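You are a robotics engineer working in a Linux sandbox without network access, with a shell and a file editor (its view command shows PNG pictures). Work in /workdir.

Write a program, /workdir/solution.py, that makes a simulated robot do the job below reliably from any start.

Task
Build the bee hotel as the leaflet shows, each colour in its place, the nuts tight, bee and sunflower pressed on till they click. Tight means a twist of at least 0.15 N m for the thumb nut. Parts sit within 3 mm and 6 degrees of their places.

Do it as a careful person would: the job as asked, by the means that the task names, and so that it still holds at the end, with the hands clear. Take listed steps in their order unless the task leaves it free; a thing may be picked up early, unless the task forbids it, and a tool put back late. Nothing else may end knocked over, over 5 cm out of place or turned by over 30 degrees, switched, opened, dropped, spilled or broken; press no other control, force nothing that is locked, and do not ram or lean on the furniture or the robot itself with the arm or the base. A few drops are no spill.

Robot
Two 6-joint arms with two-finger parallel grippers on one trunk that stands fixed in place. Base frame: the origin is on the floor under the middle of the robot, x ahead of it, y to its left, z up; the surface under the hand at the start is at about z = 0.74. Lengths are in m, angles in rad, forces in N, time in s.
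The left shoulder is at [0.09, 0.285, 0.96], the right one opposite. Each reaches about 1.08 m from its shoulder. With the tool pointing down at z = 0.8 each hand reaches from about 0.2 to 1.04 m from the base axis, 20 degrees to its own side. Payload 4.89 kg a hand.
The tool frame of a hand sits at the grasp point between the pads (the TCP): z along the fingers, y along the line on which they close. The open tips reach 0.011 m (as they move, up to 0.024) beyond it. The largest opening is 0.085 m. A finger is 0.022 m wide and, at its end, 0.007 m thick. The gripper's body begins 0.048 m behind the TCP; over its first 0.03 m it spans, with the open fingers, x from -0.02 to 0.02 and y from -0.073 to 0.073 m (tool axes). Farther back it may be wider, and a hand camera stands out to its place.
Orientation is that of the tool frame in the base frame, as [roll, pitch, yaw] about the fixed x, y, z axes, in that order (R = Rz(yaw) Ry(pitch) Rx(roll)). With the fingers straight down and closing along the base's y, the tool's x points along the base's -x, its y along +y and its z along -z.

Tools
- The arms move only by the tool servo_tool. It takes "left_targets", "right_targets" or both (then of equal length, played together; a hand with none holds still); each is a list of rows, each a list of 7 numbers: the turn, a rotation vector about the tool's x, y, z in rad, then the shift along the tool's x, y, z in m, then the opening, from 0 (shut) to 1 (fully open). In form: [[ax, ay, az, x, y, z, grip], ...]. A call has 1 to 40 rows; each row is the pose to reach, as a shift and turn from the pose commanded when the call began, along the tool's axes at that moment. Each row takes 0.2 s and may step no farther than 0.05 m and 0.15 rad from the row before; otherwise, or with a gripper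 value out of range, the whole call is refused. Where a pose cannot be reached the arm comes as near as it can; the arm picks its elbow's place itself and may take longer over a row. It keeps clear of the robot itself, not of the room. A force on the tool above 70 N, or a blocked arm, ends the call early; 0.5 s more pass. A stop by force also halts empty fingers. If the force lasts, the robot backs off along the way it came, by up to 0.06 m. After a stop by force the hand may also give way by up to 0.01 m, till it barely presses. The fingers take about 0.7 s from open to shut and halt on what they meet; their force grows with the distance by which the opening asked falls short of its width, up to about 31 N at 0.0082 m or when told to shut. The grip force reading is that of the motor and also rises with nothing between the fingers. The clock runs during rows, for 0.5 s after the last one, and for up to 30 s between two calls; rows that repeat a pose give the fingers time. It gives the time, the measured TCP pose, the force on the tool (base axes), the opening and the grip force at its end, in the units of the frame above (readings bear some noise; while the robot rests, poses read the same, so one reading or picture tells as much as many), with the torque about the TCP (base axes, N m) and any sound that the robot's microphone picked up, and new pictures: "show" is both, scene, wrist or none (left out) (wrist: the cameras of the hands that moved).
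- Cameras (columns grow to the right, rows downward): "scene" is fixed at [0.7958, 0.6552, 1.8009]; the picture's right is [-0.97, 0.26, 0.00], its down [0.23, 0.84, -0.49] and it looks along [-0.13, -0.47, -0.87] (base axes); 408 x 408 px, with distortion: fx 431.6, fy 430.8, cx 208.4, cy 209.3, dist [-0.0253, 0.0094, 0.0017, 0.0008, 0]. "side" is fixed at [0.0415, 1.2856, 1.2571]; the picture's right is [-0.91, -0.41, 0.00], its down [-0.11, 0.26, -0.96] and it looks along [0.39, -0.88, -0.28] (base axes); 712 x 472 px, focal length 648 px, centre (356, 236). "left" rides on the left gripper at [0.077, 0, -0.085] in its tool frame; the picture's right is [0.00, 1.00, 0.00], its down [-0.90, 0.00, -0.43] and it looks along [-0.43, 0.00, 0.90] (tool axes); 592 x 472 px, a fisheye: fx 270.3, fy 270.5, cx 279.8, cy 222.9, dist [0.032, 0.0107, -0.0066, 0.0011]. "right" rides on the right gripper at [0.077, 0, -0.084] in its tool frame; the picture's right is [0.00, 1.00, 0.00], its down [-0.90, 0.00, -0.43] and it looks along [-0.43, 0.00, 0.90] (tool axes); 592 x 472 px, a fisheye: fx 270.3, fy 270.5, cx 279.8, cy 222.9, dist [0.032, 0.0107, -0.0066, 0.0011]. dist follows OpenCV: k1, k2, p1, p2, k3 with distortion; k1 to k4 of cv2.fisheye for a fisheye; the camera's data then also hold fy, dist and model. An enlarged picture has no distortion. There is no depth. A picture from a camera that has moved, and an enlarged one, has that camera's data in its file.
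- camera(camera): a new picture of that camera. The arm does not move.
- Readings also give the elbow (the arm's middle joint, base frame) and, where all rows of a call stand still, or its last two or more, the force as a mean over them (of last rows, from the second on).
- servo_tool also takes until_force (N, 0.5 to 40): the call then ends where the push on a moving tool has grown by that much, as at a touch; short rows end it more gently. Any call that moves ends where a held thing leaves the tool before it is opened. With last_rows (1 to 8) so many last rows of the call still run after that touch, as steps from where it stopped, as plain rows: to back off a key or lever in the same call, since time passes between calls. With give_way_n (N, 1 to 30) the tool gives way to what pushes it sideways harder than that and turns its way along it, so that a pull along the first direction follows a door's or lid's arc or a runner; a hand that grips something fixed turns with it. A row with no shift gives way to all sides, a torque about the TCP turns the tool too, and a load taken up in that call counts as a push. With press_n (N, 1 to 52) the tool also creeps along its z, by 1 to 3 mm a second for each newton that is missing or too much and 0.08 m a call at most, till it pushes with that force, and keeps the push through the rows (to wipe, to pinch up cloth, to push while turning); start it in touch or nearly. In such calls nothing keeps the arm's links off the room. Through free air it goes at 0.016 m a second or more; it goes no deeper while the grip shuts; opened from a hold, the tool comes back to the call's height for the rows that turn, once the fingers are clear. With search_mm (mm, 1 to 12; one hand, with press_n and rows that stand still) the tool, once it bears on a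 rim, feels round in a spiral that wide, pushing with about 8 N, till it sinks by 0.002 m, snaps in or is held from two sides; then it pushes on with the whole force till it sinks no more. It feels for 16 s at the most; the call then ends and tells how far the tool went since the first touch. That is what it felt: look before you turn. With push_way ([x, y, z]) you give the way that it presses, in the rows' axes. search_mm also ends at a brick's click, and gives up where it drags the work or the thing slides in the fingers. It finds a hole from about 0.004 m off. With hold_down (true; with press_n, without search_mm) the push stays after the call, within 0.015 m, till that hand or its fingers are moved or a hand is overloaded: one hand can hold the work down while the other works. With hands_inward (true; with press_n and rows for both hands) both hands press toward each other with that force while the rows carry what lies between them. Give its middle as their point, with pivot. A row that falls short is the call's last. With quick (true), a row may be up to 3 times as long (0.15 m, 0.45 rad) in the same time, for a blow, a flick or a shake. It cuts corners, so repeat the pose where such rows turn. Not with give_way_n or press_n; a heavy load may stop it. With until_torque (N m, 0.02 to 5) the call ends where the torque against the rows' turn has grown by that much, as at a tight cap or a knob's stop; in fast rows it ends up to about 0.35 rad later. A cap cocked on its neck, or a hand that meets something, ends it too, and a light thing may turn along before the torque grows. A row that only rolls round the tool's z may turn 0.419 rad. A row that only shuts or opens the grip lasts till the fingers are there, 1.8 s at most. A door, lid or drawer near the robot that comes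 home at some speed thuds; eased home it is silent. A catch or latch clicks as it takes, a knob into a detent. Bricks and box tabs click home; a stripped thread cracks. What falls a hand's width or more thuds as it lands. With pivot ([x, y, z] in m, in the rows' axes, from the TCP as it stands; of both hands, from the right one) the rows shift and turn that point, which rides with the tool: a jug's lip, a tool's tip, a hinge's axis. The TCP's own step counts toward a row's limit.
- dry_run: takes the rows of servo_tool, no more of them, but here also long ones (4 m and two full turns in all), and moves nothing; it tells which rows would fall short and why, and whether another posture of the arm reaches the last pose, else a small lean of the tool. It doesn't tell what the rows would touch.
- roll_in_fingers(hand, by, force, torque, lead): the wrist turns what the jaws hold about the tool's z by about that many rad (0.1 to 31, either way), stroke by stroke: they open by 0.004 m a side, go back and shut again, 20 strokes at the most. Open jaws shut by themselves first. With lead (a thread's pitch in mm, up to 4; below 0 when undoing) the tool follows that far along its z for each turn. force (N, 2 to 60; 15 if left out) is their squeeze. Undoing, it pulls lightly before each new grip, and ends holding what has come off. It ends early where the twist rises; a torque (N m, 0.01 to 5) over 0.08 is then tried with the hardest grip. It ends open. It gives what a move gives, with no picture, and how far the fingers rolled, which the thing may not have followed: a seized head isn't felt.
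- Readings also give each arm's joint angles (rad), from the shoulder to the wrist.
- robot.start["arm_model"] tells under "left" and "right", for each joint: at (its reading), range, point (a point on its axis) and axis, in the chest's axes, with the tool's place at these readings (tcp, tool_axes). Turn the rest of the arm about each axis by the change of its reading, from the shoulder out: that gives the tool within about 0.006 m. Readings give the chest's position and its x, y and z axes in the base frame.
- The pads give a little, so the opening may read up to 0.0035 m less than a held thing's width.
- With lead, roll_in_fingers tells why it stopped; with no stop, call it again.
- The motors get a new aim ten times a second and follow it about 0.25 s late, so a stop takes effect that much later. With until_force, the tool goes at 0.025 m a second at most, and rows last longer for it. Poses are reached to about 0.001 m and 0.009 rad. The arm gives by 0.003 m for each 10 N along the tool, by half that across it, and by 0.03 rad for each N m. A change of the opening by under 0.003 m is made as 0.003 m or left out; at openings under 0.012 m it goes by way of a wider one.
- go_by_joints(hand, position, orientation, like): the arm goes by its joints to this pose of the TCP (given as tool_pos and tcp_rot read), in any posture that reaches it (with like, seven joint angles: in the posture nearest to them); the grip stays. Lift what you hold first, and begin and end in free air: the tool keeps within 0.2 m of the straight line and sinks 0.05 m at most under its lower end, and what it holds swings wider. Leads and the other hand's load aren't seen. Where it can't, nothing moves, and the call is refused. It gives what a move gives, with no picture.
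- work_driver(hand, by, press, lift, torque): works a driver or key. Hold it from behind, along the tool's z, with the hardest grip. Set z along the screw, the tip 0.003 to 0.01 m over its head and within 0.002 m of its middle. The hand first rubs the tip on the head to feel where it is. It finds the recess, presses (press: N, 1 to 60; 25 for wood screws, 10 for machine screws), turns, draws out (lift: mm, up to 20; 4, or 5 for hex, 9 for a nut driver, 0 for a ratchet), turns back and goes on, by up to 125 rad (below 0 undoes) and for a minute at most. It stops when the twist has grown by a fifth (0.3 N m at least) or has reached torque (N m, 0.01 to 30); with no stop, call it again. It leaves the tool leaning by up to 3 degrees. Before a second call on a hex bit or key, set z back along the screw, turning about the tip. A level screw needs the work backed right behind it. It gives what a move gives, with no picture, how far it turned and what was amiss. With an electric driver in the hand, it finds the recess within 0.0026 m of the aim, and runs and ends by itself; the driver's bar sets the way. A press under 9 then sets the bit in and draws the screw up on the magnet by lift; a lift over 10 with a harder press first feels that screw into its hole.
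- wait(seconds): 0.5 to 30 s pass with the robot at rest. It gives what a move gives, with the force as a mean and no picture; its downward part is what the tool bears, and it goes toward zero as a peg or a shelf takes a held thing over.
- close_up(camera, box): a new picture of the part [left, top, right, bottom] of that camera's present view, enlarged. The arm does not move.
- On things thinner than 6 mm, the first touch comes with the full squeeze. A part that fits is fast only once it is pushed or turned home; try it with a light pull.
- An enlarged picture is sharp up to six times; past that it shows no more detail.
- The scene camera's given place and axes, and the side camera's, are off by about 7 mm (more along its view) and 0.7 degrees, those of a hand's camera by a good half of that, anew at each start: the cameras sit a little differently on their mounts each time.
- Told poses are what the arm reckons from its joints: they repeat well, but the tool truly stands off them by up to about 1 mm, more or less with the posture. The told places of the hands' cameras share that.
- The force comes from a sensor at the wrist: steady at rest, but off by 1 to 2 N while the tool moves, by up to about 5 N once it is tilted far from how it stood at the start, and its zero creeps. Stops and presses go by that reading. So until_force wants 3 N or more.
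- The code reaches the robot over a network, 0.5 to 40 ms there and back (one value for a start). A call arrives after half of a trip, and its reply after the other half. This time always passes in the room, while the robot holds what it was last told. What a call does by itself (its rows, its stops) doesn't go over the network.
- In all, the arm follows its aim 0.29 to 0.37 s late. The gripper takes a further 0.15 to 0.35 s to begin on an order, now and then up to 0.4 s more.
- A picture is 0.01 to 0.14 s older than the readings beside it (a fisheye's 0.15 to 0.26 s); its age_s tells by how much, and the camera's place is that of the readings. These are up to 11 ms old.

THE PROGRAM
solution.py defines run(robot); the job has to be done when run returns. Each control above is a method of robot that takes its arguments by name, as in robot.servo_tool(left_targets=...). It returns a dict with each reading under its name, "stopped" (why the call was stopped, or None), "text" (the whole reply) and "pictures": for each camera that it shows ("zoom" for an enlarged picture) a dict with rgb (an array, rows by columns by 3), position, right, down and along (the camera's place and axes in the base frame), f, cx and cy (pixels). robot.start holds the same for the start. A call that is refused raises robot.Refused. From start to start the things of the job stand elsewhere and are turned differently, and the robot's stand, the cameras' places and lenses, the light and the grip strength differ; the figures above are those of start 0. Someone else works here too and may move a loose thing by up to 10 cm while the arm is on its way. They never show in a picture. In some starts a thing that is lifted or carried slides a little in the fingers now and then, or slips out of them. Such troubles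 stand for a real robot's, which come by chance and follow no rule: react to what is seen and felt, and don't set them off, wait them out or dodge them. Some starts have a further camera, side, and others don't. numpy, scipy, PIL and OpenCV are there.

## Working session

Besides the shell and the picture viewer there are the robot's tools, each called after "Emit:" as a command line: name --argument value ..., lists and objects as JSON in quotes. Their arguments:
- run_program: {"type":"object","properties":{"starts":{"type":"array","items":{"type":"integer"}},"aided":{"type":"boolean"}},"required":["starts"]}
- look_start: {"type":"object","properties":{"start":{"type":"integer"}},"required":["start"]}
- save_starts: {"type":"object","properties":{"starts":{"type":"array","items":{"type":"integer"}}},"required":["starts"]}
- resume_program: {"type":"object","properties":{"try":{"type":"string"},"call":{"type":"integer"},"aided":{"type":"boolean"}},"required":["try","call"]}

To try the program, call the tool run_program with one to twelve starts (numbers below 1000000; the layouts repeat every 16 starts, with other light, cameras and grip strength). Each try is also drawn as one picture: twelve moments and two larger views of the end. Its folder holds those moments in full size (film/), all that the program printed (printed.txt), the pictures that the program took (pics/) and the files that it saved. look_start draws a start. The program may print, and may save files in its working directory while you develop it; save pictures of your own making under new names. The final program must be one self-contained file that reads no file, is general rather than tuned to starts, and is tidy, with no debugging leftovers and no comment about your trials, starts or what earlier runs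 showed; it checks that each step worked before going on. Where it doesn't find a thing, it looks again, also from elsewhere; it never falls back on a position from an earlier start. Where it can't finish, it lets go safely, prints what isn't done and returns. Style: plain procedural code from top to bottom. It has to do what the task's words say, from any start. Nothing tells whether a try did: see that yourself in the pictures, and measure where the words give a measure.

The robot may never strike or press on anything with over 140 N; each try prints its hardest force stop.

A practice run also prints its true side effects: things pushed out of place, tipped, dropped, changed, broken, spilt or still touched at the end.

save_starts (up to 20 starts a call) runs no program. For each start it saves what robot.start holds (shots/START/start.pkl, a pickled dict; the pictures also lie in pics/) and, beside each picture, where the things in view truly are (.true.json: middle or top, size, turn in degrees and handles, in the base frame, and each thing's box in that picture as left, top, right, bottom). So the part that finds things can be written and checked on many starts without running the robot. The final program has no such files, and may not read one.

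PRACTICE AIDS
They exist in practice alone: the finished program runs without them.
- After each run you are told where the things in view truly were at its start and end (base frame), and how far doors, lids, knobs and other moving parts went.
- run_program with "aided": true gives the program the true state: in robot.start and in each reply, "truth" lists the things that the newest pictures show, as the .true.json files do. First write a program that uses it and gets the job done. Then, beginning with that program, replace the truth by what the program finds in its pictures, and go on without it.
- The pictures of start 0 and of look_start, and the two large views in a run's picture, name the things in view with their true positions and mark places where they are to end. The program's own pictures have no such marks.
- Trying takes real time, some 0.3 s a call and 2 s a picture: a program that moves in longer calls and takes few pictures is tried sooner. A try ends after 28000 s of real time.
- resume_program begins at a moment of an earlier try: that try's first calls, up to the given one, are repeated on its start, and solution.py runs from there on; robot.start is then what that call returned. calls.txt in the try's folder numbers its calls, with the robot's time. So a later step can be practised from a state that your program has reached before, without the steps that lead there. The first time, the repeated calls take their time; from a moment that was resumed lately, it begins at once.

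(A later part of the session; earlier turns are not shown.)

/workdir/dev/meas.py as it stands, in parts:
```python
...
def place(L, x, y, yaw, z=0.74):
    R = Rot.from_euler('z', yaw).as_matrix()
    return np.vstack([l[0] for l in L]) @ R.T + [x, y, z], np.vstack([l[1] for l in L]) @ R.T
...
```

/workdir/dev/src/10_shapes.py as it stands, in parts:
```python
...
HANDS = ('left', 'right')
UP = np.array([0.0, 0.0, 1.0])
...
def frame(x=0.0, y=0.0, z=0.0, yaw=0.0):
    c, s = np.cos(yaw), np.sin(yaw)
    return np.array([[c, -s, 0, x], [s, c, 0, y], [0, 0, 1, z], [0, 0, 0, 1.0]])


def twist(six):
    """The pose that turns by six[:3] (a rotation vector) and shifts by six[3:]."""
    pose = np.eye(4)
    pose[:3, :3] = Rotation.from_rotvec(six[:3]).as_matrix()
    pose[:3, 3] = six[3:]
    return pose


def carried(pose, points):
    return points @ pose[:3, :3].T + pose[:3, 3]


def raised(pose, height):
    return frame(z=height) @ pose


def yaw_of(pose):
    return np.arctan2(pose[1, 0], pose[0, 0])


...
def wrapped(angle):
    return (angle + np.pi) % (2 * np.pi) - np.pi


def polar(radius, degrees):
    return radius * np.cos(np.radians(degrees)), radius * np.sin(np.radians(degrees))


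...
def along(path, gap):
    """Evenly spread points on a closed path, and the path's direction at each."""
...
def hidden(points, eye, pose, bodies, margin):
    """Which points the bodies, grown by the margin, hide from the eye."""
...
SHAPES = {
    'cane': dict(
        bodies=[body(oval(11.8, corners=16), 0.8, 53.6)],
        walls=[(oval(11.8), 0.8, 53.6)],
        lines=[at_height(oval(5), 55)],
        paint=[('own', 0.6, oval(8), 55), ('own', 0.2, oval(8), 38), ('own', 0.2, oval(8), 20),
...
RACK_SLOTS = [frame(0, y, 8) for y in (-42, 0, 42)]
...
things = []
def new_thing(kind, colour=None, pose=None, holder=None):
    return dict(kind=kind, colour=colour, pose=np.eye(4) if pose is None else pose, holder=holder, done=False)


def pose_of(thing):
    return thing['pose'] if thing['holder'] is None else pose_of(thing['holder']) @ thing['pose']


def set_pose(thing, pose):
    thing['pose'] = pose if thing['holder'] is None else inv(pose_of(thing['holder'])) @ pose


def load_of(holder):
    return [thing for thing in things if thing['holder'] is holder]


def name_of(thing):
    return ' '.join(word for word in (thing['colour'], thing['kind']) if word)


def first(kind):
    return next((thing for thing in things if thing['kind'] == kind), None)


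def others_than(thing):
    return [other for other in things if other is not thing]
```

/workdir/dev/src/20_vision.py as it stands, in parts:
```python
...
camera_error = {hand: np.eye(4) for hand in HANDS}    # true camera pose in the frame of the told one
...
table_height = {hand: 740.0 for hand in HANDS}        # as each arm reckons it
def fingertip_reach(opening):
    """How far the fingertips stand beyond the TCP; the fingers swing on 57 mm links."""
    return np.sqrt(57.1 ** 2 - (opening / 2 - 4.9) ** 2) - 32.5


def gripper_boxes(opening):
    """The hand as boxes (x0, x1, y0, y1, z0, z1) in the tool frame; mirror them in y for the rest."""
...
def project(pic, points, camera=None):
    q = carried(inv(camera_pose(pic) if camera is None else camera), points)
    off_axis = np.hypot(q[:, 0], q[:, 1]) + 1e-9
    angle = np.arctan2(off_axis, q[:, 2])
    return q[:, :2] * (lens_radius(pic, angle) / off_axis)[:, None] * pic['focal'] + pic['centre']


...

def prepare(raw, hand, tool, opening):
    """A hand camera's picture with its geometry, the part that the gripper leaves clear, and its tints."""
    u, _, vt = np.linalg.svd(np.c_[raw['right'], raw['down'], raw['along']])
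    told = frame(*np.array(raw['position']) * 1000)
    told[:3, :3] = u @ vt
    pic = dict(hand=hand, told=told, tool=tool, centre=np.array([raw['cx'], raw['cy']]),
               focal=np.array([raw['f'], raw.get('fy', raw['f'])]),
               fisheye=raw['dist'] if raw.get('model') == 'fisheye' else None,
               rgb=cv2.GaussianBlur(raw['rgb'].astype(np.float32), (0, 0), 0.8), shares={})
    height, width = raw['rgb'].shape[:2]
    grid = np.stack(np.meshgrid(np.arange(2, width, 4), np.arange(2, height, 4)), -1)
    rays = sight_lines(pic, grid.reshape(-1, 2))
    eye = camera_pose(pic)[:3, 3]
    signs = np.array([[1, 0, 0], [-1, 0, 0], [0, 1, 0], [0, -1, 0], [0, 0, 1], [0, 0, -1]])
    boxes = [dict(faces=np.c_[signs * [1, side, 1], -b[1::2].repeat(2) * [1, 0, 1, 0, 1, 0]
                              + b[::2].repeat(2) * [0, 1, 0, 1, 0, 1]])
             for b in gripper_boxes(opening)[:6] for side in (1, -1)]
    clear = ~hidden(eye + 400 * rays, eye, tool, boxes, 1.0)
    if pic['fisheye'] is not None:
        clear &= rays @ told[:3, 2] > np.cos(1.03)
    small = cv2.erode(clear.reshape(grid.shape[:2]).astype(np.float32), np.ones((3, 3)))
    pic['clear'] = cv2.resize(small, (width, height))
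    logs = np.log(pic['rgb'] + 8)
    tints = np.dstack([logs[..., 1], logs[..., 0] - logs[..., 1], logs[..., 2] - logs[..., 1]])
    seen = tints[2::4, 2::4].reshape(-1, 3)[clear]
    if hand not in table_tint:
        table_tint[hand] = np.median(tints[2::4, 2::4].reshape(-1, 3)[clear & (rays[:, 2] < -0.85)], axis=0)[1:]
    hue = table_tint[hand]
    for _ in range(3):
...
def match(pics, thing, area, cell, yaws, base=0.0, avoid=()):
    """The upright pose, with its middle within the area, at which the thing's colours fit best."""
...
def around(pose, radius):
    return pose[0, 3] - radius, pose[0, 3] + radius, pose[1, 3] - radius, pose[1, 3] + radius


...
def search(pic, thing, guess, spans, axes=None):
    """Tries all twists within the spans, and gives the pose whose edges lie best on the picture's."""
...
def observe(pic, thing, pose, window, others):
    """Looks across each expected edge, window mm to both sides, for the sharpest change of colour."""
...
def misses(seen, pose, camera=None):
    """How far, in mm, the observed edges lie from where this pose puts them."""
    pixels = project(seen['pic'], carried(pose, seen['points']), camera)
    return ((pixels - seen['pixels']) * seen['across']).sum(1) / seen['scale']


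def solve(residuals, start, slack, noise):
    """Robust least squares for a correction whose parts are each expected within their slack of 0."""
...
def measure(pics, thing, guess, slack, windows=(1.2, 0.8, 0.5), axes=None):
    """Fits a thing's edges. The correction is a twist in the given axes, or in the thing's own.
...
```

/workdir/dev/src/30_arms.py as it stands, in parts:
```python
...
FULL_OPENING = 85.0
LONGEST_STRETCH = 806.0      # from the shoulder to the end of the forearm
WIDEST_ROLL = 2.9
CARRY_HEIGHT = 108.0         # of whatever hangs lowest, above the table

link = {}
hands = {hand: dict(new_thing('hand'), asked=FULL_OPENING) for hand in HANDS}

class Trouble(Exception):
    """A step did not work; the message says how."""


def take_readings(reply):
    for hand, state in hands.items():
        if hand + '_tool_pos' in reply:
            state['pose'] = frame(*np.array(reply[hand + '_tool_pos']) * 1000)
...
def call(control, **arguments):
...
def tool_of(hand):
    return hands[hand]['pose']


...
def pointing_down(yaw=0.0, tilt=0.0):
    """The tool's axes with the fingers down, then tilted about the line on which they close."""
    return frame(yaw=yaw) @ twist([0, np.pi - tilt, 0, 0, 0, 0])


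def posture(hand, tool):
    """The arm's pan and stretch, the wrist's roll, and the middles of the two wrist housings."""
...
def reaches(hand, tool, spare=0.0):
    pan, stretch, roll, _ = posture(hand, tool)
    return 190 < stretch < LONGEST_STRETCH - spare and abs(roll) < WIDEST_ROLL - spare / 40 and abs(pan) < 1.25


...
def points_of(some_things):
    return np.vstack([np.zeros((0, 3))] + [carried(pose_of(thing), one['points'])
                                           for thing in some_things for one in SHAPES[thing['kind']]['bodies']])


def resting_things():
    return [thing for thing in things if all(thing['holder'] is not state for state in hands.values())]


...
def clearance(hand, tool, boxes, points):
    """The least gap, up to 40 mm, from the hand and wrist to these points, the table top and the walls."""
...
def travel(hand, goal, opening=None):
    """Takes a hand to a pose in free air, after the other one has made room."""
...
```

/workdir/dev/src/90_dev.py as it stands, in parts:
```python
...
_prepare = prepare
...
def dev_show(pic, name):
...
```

```bash
cd /workdir/dev; cp -r src /workdir/dev/src_old1; cat > src/40_plan.py <<'EOF'
# ---------------------------------------------------------------- planning a grasp

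# width: between the pads.  tips: height of the fingertips on the part.  spare: extra opening to take it.
# seats: frames on the part whose y the fingers close along.  turns: that leave the part looking the same.
ALL_ROUND = np.radians(range(0, 360, 15))
GRIPS = {
    'cane': dict(width=23.6, tips=39.0, spare=14, seats=[frame(yaw=a) for a in ALL_ROUND], turns=ALL_ROUND),
    'slat': dict(width=10.0, tips=46.0, spare=11, seats=[frame(), frame(yaw=np.pi)], turns=[0]),
    'rim': dict(width=32.0, tips=1.8, spare=14, turns=[0],
                seats=[frame(*polar(62, a), 0, np.radians(a + b)) for a in range(0, 360, 60) for b in (90, -90)]),
    'nut': dict(width=25.8, tips=3.5, spare=12, seats=[frame(yaw=a) for a in ALL_ROUND], turns=ALL_ROUND),
    'sunflower': dict(width=15.0, tips=5.0, spare=12, seats=[frame(yaw=a) for a in np.radians(range(0, 360, 18))],
                      turns=np.radians(range(0, 360, 36))),
    'bee': dict(width=18.0, tips=2.0, spare=12, seats=[frame(), frame(yaw=np.pi)], turns=[0]),
}
TILTS = (0.0, 0.15, -0.15, 0.3, -0.3, 0.45, -0.45, 0.6, -0.6, 0.75, -0.75)
HOVER = 55.0                 # the fingertips' height over a part while the camera looks at it
LETTING_GO = 7.0             # how much wider than the part the fingers open to leave it


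def grasp_at(kind, seat, tilt):
    """The tool's pose in the part's frame, with the lowest corner of a pad at the height meant for the tips."""
    grip = GRIPS[kind]
    pivot = grip['tips'] + 6 * np.cos(tilt) + 11 * abs(np.sin(tilt))
    return seat @ frame(z=pivot) @ pointing_down(0, tilt) @ frame(z=6 - fingertip_reach(grip['width']))


def height_of(thing):
    return max(one['corners'][:, 2].max() for one in SHAPES[thing['kind']]['bodies'])


def release_height(thing):
    """Green canes go between others, so the fingers stay above those and let them slide the last bit."""
    return 56.8 - GRIPS['cane']['tips'] if thing['colour'] == 'green' else 0.0


def cost_at(hand, tool, opening, points, rise):
    """How awkward a pose, and the way up from it, is: infinite where it is out of reach or too tight."""
    if not (reaches(hand, tool, 3) and reaches(hand, raised(tool, rise), 3)):
        return np.inf
    gap = clearance(hand, tool, gripper_boxes(opening), points)
    _, stretch, roll, _ = posture(hand, tool)
    if gap < 1.0:
        return np.inf
    return 10 / gap + (roll / 3) ** 4 + (stretch / LONGEST_STRETCH) ** 30


def share_unseen(thing, tool):
    """The share of a part's top that other things hide from the camera just before the grasp."""
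    points = points_of([thing])
    points = points[points[:, 2] > points[:, 2].max() - 8][::4]
    eye = carried(raised(tool, height_of(thing) - GRIPS[thing['kind']]['tips'] + 6), CAMERA_PLACE)
    unseen = np.zeros(len(points), bool)
    for other in resting_things():
        if other is not thing and norm(pose_of(other)[:2, 3] - eye[:2]) < 260:
            unseen |= hidden(points, eye, pose_of(other), SHAPES[other['kind']]['bodies'], 1.0)
    return unseen.mean()


def cheapest_plan(thing, targets, tilts):
    """The best hand and grasp to bring a part to one of the target poses, and the turn that it gets there."""
    kind, grip, start = thing['kind'], GRIPS[thing['kind']], pose_of(thing)
    points = points_of([other for other in resting_things() if other is not thing])
    middle = first('board')['pose'][:3, 3]
    best = dict(cost=np.inf)
    for tilt in tilts:
        for hand in HANDS:
            known = {}
            for seat in grip['seats']:
                grasp = grasp_at(kind, seat, tilt)
                taking = 8 * abs(tilt)
                if taking < best['cost']:
                    taking += cost_at(hand, start @ grasp, grip['width'] + grip['spare'], points, CARRY_HEIGHT)
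                if taking < best['cost']:
                    taking += 8 * share_unseen(thing, start @ grasp)
                for target in targets if taking < best['cost'] else ():
                    for turn in grip['turns']:
                        tool = target @ frame(yaw=turn) @ grasp
                        key = tuple(tool.round(3).ravel() + 0.0)
                        if key not in known:
                            offset = tool[:2, 3] - middle[:2]
                            known[key] = 0.3 * (1 - offset @ tool[:2, 0] / max(30, norm(offset))) + cost_at(
                                hand, raised(tool, release_height(thing)), grip['width'] + LETTING_GO, points,
                                table_height[hand] + CARRY_HEIGHT - target[2, 3])
                        if taking + known[key] < best['cost']:
                            best = dict(cost=taking + known[key], hand=hand, grasp=grasp, turn=turn)
                            best['tilt'] = tilt  # dev
    return best


def free_spots(thing):
    """Poses on the table, within easy reach of both hands if possible, with room all round."""
    points = points_of([other for other in resting_things() if other is not thing])[::3, :2]
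    table = first('table')['pose']
    size = norm(points_of([new_thing(thing['kind'])])[:, :2], axis=1).max()
    spots = []
    for x in np.arange(-400 + size + 50, 200, 25) + table[0, 3]:
        for y in np.arange(-400, 401, 25):
            room = norm(points - [x, y], axis=1).min() - size
            farthest = max(norm(state['shoulder'][:2] - [x, y]) for state in hands.values())
            if room > 25 and x > 380:
                spots.append((min(room, 80) - max(0.0, farthest - 820), x, y))
    return [frame(x, y, table[2, 3], yaw_of(pose_of(thing))) for _, x, y in sorted(spots, reverse=True)[:3]]


def plan_for(parts, place):
    """Chooses one of the like parts, and a plan that fits it or else first sets it down within better reach."""
    tilts = TILTS[:1] if parts[0]['kind'] == 'nut' else TILTS[:7]
    plans = []
    for thing in sorted(parts, key=lambda part: pose_of(part)[0, 3]):
        plans.append(dict(cheapest_plan(thing, [first('board')['pose'] @ place], tilts), thing=thing, direct=True))
        if plans[-1]['cost'] < 6:
            return plans[-1]
    for thing in parts if min(plan['cost'] for plan in plans) > 12 else ():
        relay = cheapest_plan(thing, free_spots(thing), TILTS)
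        plans.append(dict(relay, cost=relay['cost'] + 8 + 100 * thing['moves'], thing=thing, direct=False))
    best = min(plans, key=lambda plan: plan['cost'])
    if best['cost'] > 300:
        raise Trouble(f'no hand can bring a {name_of(parts[0])} to its place')
    return best


EOF
python3 - <<'EOF'
import re
p='/workdir/dev/src/10_shapes.py'; s=open(p).read()
s=s.replace("holder=holder, done=False)","holder=holder,\n                done=False, moves=0)")
s=s.replace('''def others_than(thing):''','''def all_like(kind, colour):
    return [thing for thing in things if (thing['kind'], thing['colour']) == (kind, colour)]


def forget(thing):
    things[:] = others_than(thing)


def others_than(thing):''')
open(p,'w').write(s)
p='/workdir/dev/src/30_arms.py'; s=open(p).read()
s=s.replace("CARRY_HEIGHT = 108.0         # of whatever hangs lowest, above the table\n","CARRY_HEIGHT = 108.0         # of whatever hangs lowest, above the table\nCAMERA_PLACE = np.array([77.0, 0.0, -85.0])\n")
s=s.replace('''class Trouble(Exception):
    """A step did not work; the message says how."""
''','''class Trouble(Exception):
    """A step did not work; the message says how."""


class Missing(Trouble):
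    """A thing is not where it was last seen."""
''')
open(p,'w').write(s)
EOF
cat > src/50_look.py <<'EOF'
# ---------------------------------------------------------------- looking

def wide_picture(hand, reply):
    return prepare(reply['pictures'][hand], hand, tool_of(hand), hands[hand]['opening'], load_of(hands[hand]))


def zoom(hand, points):
    """An enlarged picture of these points."""
    lens = hands[hand]['lens']
    pixels = project(dict(lens, told=tool_of(hand) @ inv(lens['tool']) @ lens['told']), points)
    size = np.array(lens['rgb'].shape[1::-1])
    side = np.clip(np.ptp(pixels, axis=0).max() + 12, 96, 400)
    corner = np.clip((pixels.min(0) + pixels.max(0) - side) / 2, 0, size - side - 1)
    reply = call('close_up', camera=hand, box=[int(v) for v in (*corner, *(corner + side))])
    return prepare(reply['pictures']['zoom'], hand, tool_of(hand), hands[hand]['opening'])


def surroundings(thing, margin):
    points = points_of([thing])[::5]
    return np.vstack([points + [x, y, 0] for x in (-margin, margin) for y in (-margin, margin)])


def survey_pictures():
    """Pictures of the whole table, taken from somewhat different places each time."""
    link['surveys'] += 1
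    shift = polar(35 * (link['surveys'] > 1), 130 * link['surveys'])
    pics = []
    for hand, ys in (('left', (370, 90)), ('right', (-170, -450))):
        stops = [(x, y) for y, xs in zip(ys, ((480, 650, 810), (810, 650, 480))) for x in xs]
        for x, y in stops if hand == 'right' else stops[::-1]:
            goal = frame(x + shift[0], y + shift[1], 1065) @ pointing_down(0, 0.25 if x > 800 else 0)
            while not reaches(hand, goal, 5):
                goal = frame(x=-10) @ goal
            travel(hand, goal, None if load_of(hands[hand]) else FULL_OPENING)
            pics.append(wide_picture(hand, call('camera', camera=hand)))
    return pics


# For a search of the table: the size of a cell, the turns to try in degrees, and the least score.
SEARCHES = {
    'table': (10, [0], 0.4), 'leaflet': (5, range(-12, 13, 2), 0.4), 'board': (4, range(0, 360, 6), 0.3),
    'rack': (3, range(-180, 0, 5), 0.3), 'rim': (2, range(0, 60, 6), 0.45), 'slat': (2, range(0, 180, 6), 0.5),
    'cane': (2, [0], 0.33), 'sunflower': (2, [0], 0.45), 'nut': (2, [0], 0.42), 'bee': (2, range(0, 360, 20), 0.25)}

# What lies on the table, the largest first: kind, colour and how many.
KIT = (('rim', None, 1), ('rack', 'yellow', 1), ('rack', 'white', 1), ('slat', 'yellow', 3), ('slat', 'white', 3),
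       ('cane', 'green', 3), ('cane', 'brown', 1), ('cane', 'beige', 3), ('sunflower', None, 1), ('nut', None, 3),
       ('bee', None, 1))


def table_area():
    x, y = first('table')['pose'][:2, 3]
    return x - 370, x + 340, y - 620, y + 620


def find(pics, thing, area, turns=None, avoid=()):
    """Searches the area for a thing, and tells whether it is there; turns count from its known one."""
    cell, all_turns, least = SEARCHES[thing['kind']]
    yaws = np.radians(all_turns) if turns is None else yaw_of(thing['pose']) + np.radians(turns)
    score, pose = match(pics, thing, area, cell, yaws, avoid=avoid)
    print('  find', name_of(thing), round(score, 2), pose[:2, 3].round(), np.degrees(yaw_of(pose)).round())  # dev
    if score > least:
        thing['pose'] = pose
    return score > least


def find_furniture(pics):
    for kind in ('table', 'leaflet', 'board'):
        thing = first(kind) or new_thing(kind)
        if not find(pics, thing, (550, 1000, -350, 200) if kind == 'table' else table_area()):
            raise Trouble(f'the {kind} was not found')
        things[:] = others_than(thing) + [thing]


def find_parts(pics):
    """Checks the places of the known things, and searches the table for those that are missing."""
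    for pic in pics:
        pic['levels'] = {}
    for thing in [thing for thing in things if thing['holder'] is None]:
        if thing['kind'] in ('board', 'rack'):
            find(pics, thing, around(thing['pose'], 130), range(-45, 46, 3))
        elif thing['kind'] in GRIPS and not find(pics, thing, around(thing['pose'], 6), [0]):
            forget(thing)
    for kind, colour, count in KIT:
        for _ in range(count - len(all_like(kind, colour))):
            thing = new_thing(kind, colour)
            new = [thing] + [new_thing('slat', colour, slot, thing) for slot in RACK_SLOTS if kind == 'rack']
            standing = [other for other in things if other['holder'] is None]
            things.extend(new)
            if not find(pics, thing, table_area(), avoid=standing):
                del things[-len(new):]


def spread_views(hand, point, count):
    """Poses from which a hand's camera sees the point, turned and leaning as differently as the arm allows."""
    points, boxes = points_of(resting_things()), gripper_boxes(FULL_OPENING)
    leans = [(0, 0)] + [polar(lean, bearing) for lean in (0.3, 0.55) for bearing in range(0, 360, 45)]
    poses = [twist([*lean, 0, *point]) @ pointing_down(yaw) @ frame(-25, 0, -185)
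             for lean in leans for yaw in np.radians(range(0, 360, 45))]
    poses = [pose for pose in poses if reaches(hand, pose, 12) and clearance(hand, pose, boxes, points) > 30]
    traits = np.array([np.r_[2.5 * pose[:2, 2], pose[:2, 0]] for pose in poses])
    chosen = [0] if poses else []
    while 0 < len(chosen) < min(count, len(poses)):
        chosen.append(norm(traits[:, None] - traits[chosen], axis=2).min(1).argmax())
    return sorted((poses[k] for k in chosen), key=lambda pose: posture(hand, pose)[2])


def calibrate(hand):
    """Finds how a hand's camera sits on its mount, from views of the board."""
    board, seen = first('board'), []
    for view in spread_views(hand, board['pose'][:3, 3] + 30 * UP, 6):
        travel(hand, view, FULL_OPENING)
        pic = zoom(hand, surroundings(board, 6))
        yaws = yaw_of(board['pose']) + np.radians(range(-6, 7, 2))
        pose = match([pic], board, around(board['pose'], 25), 1.5, yaws)[1]
        pose, share, hits = measure([pic], board, pose, [.03, .03, .05, 8, 8, 15], (5, 4, 3, 2, 1, 0.6))
        print('  view share %.2f hits %d' % (share, hits))  # dev
        if share > 0.55 and hits > 200:
            seen.append(observe(pic, board, pose, 0.6, others_than(board)))
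    if len(seen) < 3:
        raise Trouble(f'the {hand} camera did not see the board well')

    def all_misses(change):
        return np.concatenate([misses(one, board['pose'] @ twist(change[:6]), one['pic']['told'] @ twist(change[6:]))
                               for one in seen])

    change = np.zeros(12)
    for noise in (8, 3, 1):
        change = solve(all_misses, change, [.001, .001, .1, 20, 20, 1, .01, .01, .01, 4, 4, 8], noise)
    print('calibrated', hand, len(seen), change[6:9].round(4), change[9:].round(2), change[:6].round(3), np.median(abs(all_misses(change))).round(3))  # dev
    if np.median(abs(all_misses(change))) > 0.5:
        raise Trouble('the views of the board do not agree')
    camera_error[hand] = twist(change[6:])
    board['pose'] = board['pose'] @ twist(change[:6])
    table_height[hand] = board['pose'][2, 3]


# The turns, in degrees from the known one, that are tried when a part is looked at closely.
CLOSE_TURNS = {'cane': [0], 'nut': [0], 'slat': range(-6, 7, 2), 'sunflower': range(-18, 18, 4),
               'bee': range(0, 360, 8), 'rim': [a + b for a in range(0, 360, 60) for b in range(-6, 7, 3)]}


def locate(hand, thing, radius):
    """Measures a resting part that should lie within the radius of its known place."""
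    pic = zoom(hand, surroundings(thing, radius))
    known = pose_of(thing)
    base = RACK_SLOTS[0][2, 3] if thing['holder'] else 0.0
    turns = np.radians(CLOSE_TURNS[thing['kind']])
    turning = len(turns) > 1
    score, pose = match([pic], thing, around(known, radius), 1.0, yaw_of(known) + turns, base)
    pose = search(pic, thing, pose, [0, 0, 0.06 * turning, 12 if thing['kind'] == 'slat' else 3, 3, 0])
    pose, share, hits = measure([pic], thing, pose, [0, 0, 0.1 * turning, 2, 2, 0.15])
    print('  locate', name_of(thing), 'score %.2f share %.2f hits %d' % (score, share, hits), (pose - known)[:3, 3].round(2), np.degrees(wrapped(yaw_of(pose) - yaw_of(known))).round(1))  # dev
    if score < 0.4 or share < 0.5 or hits < 15:
        dev_show(pic, 'locate failed')  # dev
        raise Missing(f'the {name_of(thing)} is not where it was')
    set_pose(thing, pose)
    dev_show(pic, 'locate')  # dev


def measure_hotel(hand):
    """Measures where the board stands now; once the rim is on, by the rim."""
    board, rim = first('board'), first('rim')
    thing = rim if rim and rim['done'] else board
    pic = zoom(hand, surroundings(thing, 3))
    known = pose_of(thing)
    for spans in ([0, 0, 0.025, 4, 4, 0], [0, 0, 0.12, 12, 12, 0]):
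        pose, share, hits = measure([pic], thing, search(pic, thing, known, spans), [.002, .002, .03, 3, 3, 0.7])
        print('  hotel by', thing['kind'], 'share %.2f hits %d' % (share, hits), (pose - known)[:3, 3].round(2), np.degrees(wrapped(yaw_of(pose) - yaw_of(known))).round(2), pose[:2, 2].round(4))  # dev
        if share > 0.65 and hits > 25:
            level = frame(*pose[:3, 3], yaw_of(pose))
            board['pose'] = level if thing is board else level @ inv(rim['pose'])
            dev_show(pic, 'hotel')  # dev
            return
    dev_show(pic, 'hotel failed')  # dev
    raise Missing('the board is not where it was')


def measure_in_hand(hand, thing):
    """Measures how a part sits between the pads, where it may have slid or turned."""
    pic = zoom(hand, surroundings(thing, 4))
    axes = tool_of(hand) @ frame(z=fingertip_reach(hands[hand]['opening']) - 6)
    sag = 0.02 if thing['kind'] == 'rim' else 0.004
    for spans in ([0, 0.15, 0, 6, 1.5, 6], [0, 0.5, 0, 14, 0.8, 14]):
        pose = search(pic, thing, pose_of(thing), spans, axes)
        pose, share, hits = measure([pic], thing, pose, [sag, .03, .006, 1, .5, 1], axes=axes)
        change = inv(axes) @ pose @ inv(pose_of(thing)) @ axes  # dev
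        print('  in hand share %.2f hits %d' % (share, hits), change[:3, 3].round(2), Rotation.from_matrix(change[:3, :3]).as_rotvec().round(4))  # dev
        if share > 0.7 and hits > 15:
            set_pose(thing, pose)
            dev_show(pic, 'inhand')  # dev
            return True
    dev_show(pic, 'inhand failed')  # dev
    return False


def height_over_place(hand, thing):
    """Measures how far a part on the board stands above its place."""
    pic = zoom(hand, surroundings(thing, 8))
    known = pose_of(thing)
    for spans in ([0, 0, 0, 1.5, 1.5, 3], [0, 0, 0, 1.5, 1.5, 25]):
        pose, share, hits = measure([pic], thing, search(pic, thing, known, spans), [.01, .01, .01, .7, .7, 2])
        print('  fitted share %.2f hits %d' % (share, hits), (inv(known) @ pose)[:3, 3].round(2))  # dev
        if share > 0.6 and hits > 15:
            dev_show(pic, 'fitted')  # dev
            return pose[2, 3] - known[2, 3]
    dev_show(pic, 'fitted failed')  # dev
    raise Missing(f'the {name_of(thing)} is not seen in its place')


EOF
python3 - <<'EOF'
p='/workdir/dev/src/20_vision.py'; s=open(p).read()
s=s.replace('def prepare(raw, hand, tool, opening):','def prepare(raw, hand, tool, opening, load=()):')
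s=s.replace("""    clear = ~hidden(eye + 400 * rays, eye, tool, boxes, 1.0)
""","""    clear = ~hidden(eye + 400 * rays, eye, tool, boxes, 1.0)
    for thing in load:
        clear &= ~hidden(eye + 400 * rays, eye, pose_of(thing), SHAPES[thing['kind']]['bodies'], 5.0)
""")
open(p,'w').write(s)
p='/workdir/dev/src/90_dev.py'; s=open(p).read()
s=s.replace("def prepare(raw, hand, tool, opening):\n    pic = _prepare(raw, hand, tool, opening)","def prepare(raw, hand, tool, opening, load=()):\n    pic = _prepare(raw, hand, tool, opening, load)")
open(p,'w').write(s)
EOF
grep -v '(v[0-9]' ../runs/009_start0/printed.txt | cut -c1-160 | head -24; grep -v '(v[0-9]' ../runs/011_start0/printed.txt | cut -c1-160 | sed -n '30,60p'; grep -v '(v[0-9]' ../runs/007_start0/printed.txt | grep -A14 'pick white' | grep -v '^left\|^right\|^time' | cut -c1-140 | head -28; du -sh ../runs; df -h /workdir | tail -1
```

```text
pick rim right 0.0 2.6 True
  locate rim score 0.80 share 0.79 hits 215 [ 3.12 -0.41 -0.53] -57.8
pick rim right 0.0 2.6 True
  locate rim score 0.81 share 0.82 hits 223 [ 0.18 -0.09  0.53] 0.0
  locate rim score 0.63 share 0.89 hits 220 [-0.04 -0.07  0.05] 0.0
  down None [ 0.38  0.06 -0.06] [ 0.4 -0.2  0.2]
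  shut 31.7 30.6 [ 0.  -0.2  0.6] [ 0.38 -0.04  0.04]
  in hand share 0.57 hits 105 [-0.7  -0.26  1.86] [-0.0112  0.005  -0.0034]
  in hand share 0.82 hits 152 [ 0.58 -0.18 -1.54] [ 0.0087 -0.0068  0.0044]
  board share 0.72 hits 50 [ 0.04  0.37 -0.3 ] 0.29 [0.     0.0001]
    [call 337] stopped: stopped in row 20 (right hand): the force on the tool changed by as much as was asked; the commanded pose now lies on the row's line, as
  lowered True [ 0.64  0.38 -0.05] [0.3 0.  0.9]
  after share 0.92 hits 230 [ 0.07 -0.57  0.43]
  [state at call 340]
pick nut right 0.0 2.8 True
  locate nut score 1.00 share 0.97 hits 68 [ 2.66  1.57 -0.03] 0.0
  locate nut score 0.00 share 0.00 hits 0 [ 0.4  -1.7  -0.05] 0.0
  down None [-0.46  0.03 -0.36] [ 0.8 -0.3  0.6]
  shut 0.0 25.2 [ 0.8 -0.1  0.8] [-0.46  0.03 -0.36]
Traceback (most recent call last):
heard: snap [('left_ft_force', [-0.9, 0.3, 0.1]), ('left_mean force', [-0.78, 0.19, 0.06]), ('left_torque', [-0.05, -0.12, -0.01]), ('left_grip_width', 0.0167),
[ 0.90210866  0.74336293 -3.95059808]
  after share 0.88 hits 28 [-0.3   0.42 -1.73]
  [state at call 392]
pick bee right 0.0 5.7 True
  locate bee score 0.97 share 0.89 hits 71 [-0.67  1.1  -0.08] -11.0
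  locate bee score 0.81 share 0.84 hits 67 [-0.08 -0.12 -0.03] 0.6
  down None [-0.25 -0.28 -0.08] [ 0.4 -0.5  0.6]
  shut 18.700000000000003 30.6 [ 0.7 -0.5  0.5] [-0.25 -0.28 -0.08]
  in hand share 0.96 hits 47 [-0.46 -0.06  0.39] [ 0.0007  0.0355 -0.0018]
  in hand share 1.00 hits 51 [ 0.37  0.03 -0.17] [-0.0002  0.0009 -0.002 ]
  board share 0.92 hits 54 [ 0.08 -1.75  0.18] -1.64 [ 0.0002 -0.0001]
  rim share 0.96 hits 189 [ 0.33 -0.48 72.01] 0.5 [-0.0005 -0.0002]
    [call 404] stopped: stopped in row 17 (right hand): the force on the tool changed by as much as was asked; the commanded pose now lies on the row's line, as
  lowered True [0.25 0.2  1.32] [0.5 0.6 2. ]
  [state at call 404]
    [call 405] heard: snap
heard: snap [('left_ft_force', [-0.8, 0.2, 0.2]), ('left_mean force', [-0.53, 0.27, 0.26]), ('left_torque', [-0.05, -0.1, -0.02]), ('left_grip_width', 0.0167), 
[ 0.32837529  0.77586427 -1.37888818]
  after share 0.81 hits 58 [-0.12 -0.07  0.2 ]
  [state at call 408]
pick white slat right 0.0 4.1 True
  locate white slat score 1.00 share 1.00 hits 71 [ 3.58  2.96 -0.07] 0.3
  locate white slat score 0.99 share 0.98 hits 95 [-0.15 -0.2   0.  ] -0.0
  down None [ 0.81 -0.42  0.38] [-0.1  0.   0.2]
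  shut 10.1 30.3 [ 0.1 -0.3  0.3] [ 0.71 -0.32  0.48]
  in hand share 1.00 hits 52 [ 0.25 -0.26 -0.17] [-0.0051 -0.0011 -0.0012]
  in hand share 1.00 hits 64 [ 0.28  0.13 -0.39] [ 0.0024 -0.0042  0.0013]
  board share 0.94 hits 183 [ 2.01  0.24 -0.33] -0.16 [ 0.0009 -0.0008]
  at mouth [-0.86  0.53 14.47] [ 0.  -0.1  0.1]
  in hand share 1.00 hits 20 [-0.18  0.21  0.12] [ 0.0006 -0.0017  0.001 ]
  board share 0.94 hits 112 [-0.14  0.19 -0.2 ] -0.01 [ 0.0014 -0.0022]
  at mouth [ 0.31 -0.97 12.08] [ 0.5 -0.6  0.3]
    [call 278] stopped: stopped in row 13 (right hand): the force on the tool changed by as much as was asked; the commanded pose now lies o
  in stopped in row 13 (right hand): the force on the tool changed by as much as was asked; the commanded pose now lies on the row's line, a
--
pick white slat left 0.0 4.1 True
  locate white slat score 0.99 share 1.00 hits 76 [1.53 2.61 0.  ] 0.4
  locate white slat score 0.99 share 1.00 hits 98 [0.27 0.14 0.05] 0.3
  down None [-0.19  0.45 -0.45] [-0.4 -0.5  0.6]
  shut 10.1 30.8 [ 0.  -0.5  0.7] [-0.09  0.45 -0.45]
  in hand share 1.00 hits 51 [ 0.49 -1.21 -0.5 ] [-0.003   0.0044 -0.0073]
  in hand share 0.78 hits 38 [-0.4   1.04 -0.28] [-0.0075  0.0332  0.0026]
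  board share 0.82 hits 133 [-1.81 -0.11  0.52] 0.21 [ 0.002  -0.0005]
  at mouth [ 0.53  0.42 13.63] [-0.8  0.2  0.3]
  in hand share 0.79 hits 11 [0.68 0.64 0.37] [ 0.0018 -0.0165  0.0035]
  board share 0.87 hits 81 [-0.15  0.15 -0.01] -0.06 [ 0.0011 -0.0003]
  at mouth [-0.16 -0.52 12.43] [-0.3 -0.3  0.6]
    [call 299] stopped: stopped in row 14 (left hand): the force on the tool changed by as much as was asked; the commanded pose now lies on
1.2G	../runs
/dev/vda        252G  2.6G   79G   4% /
```

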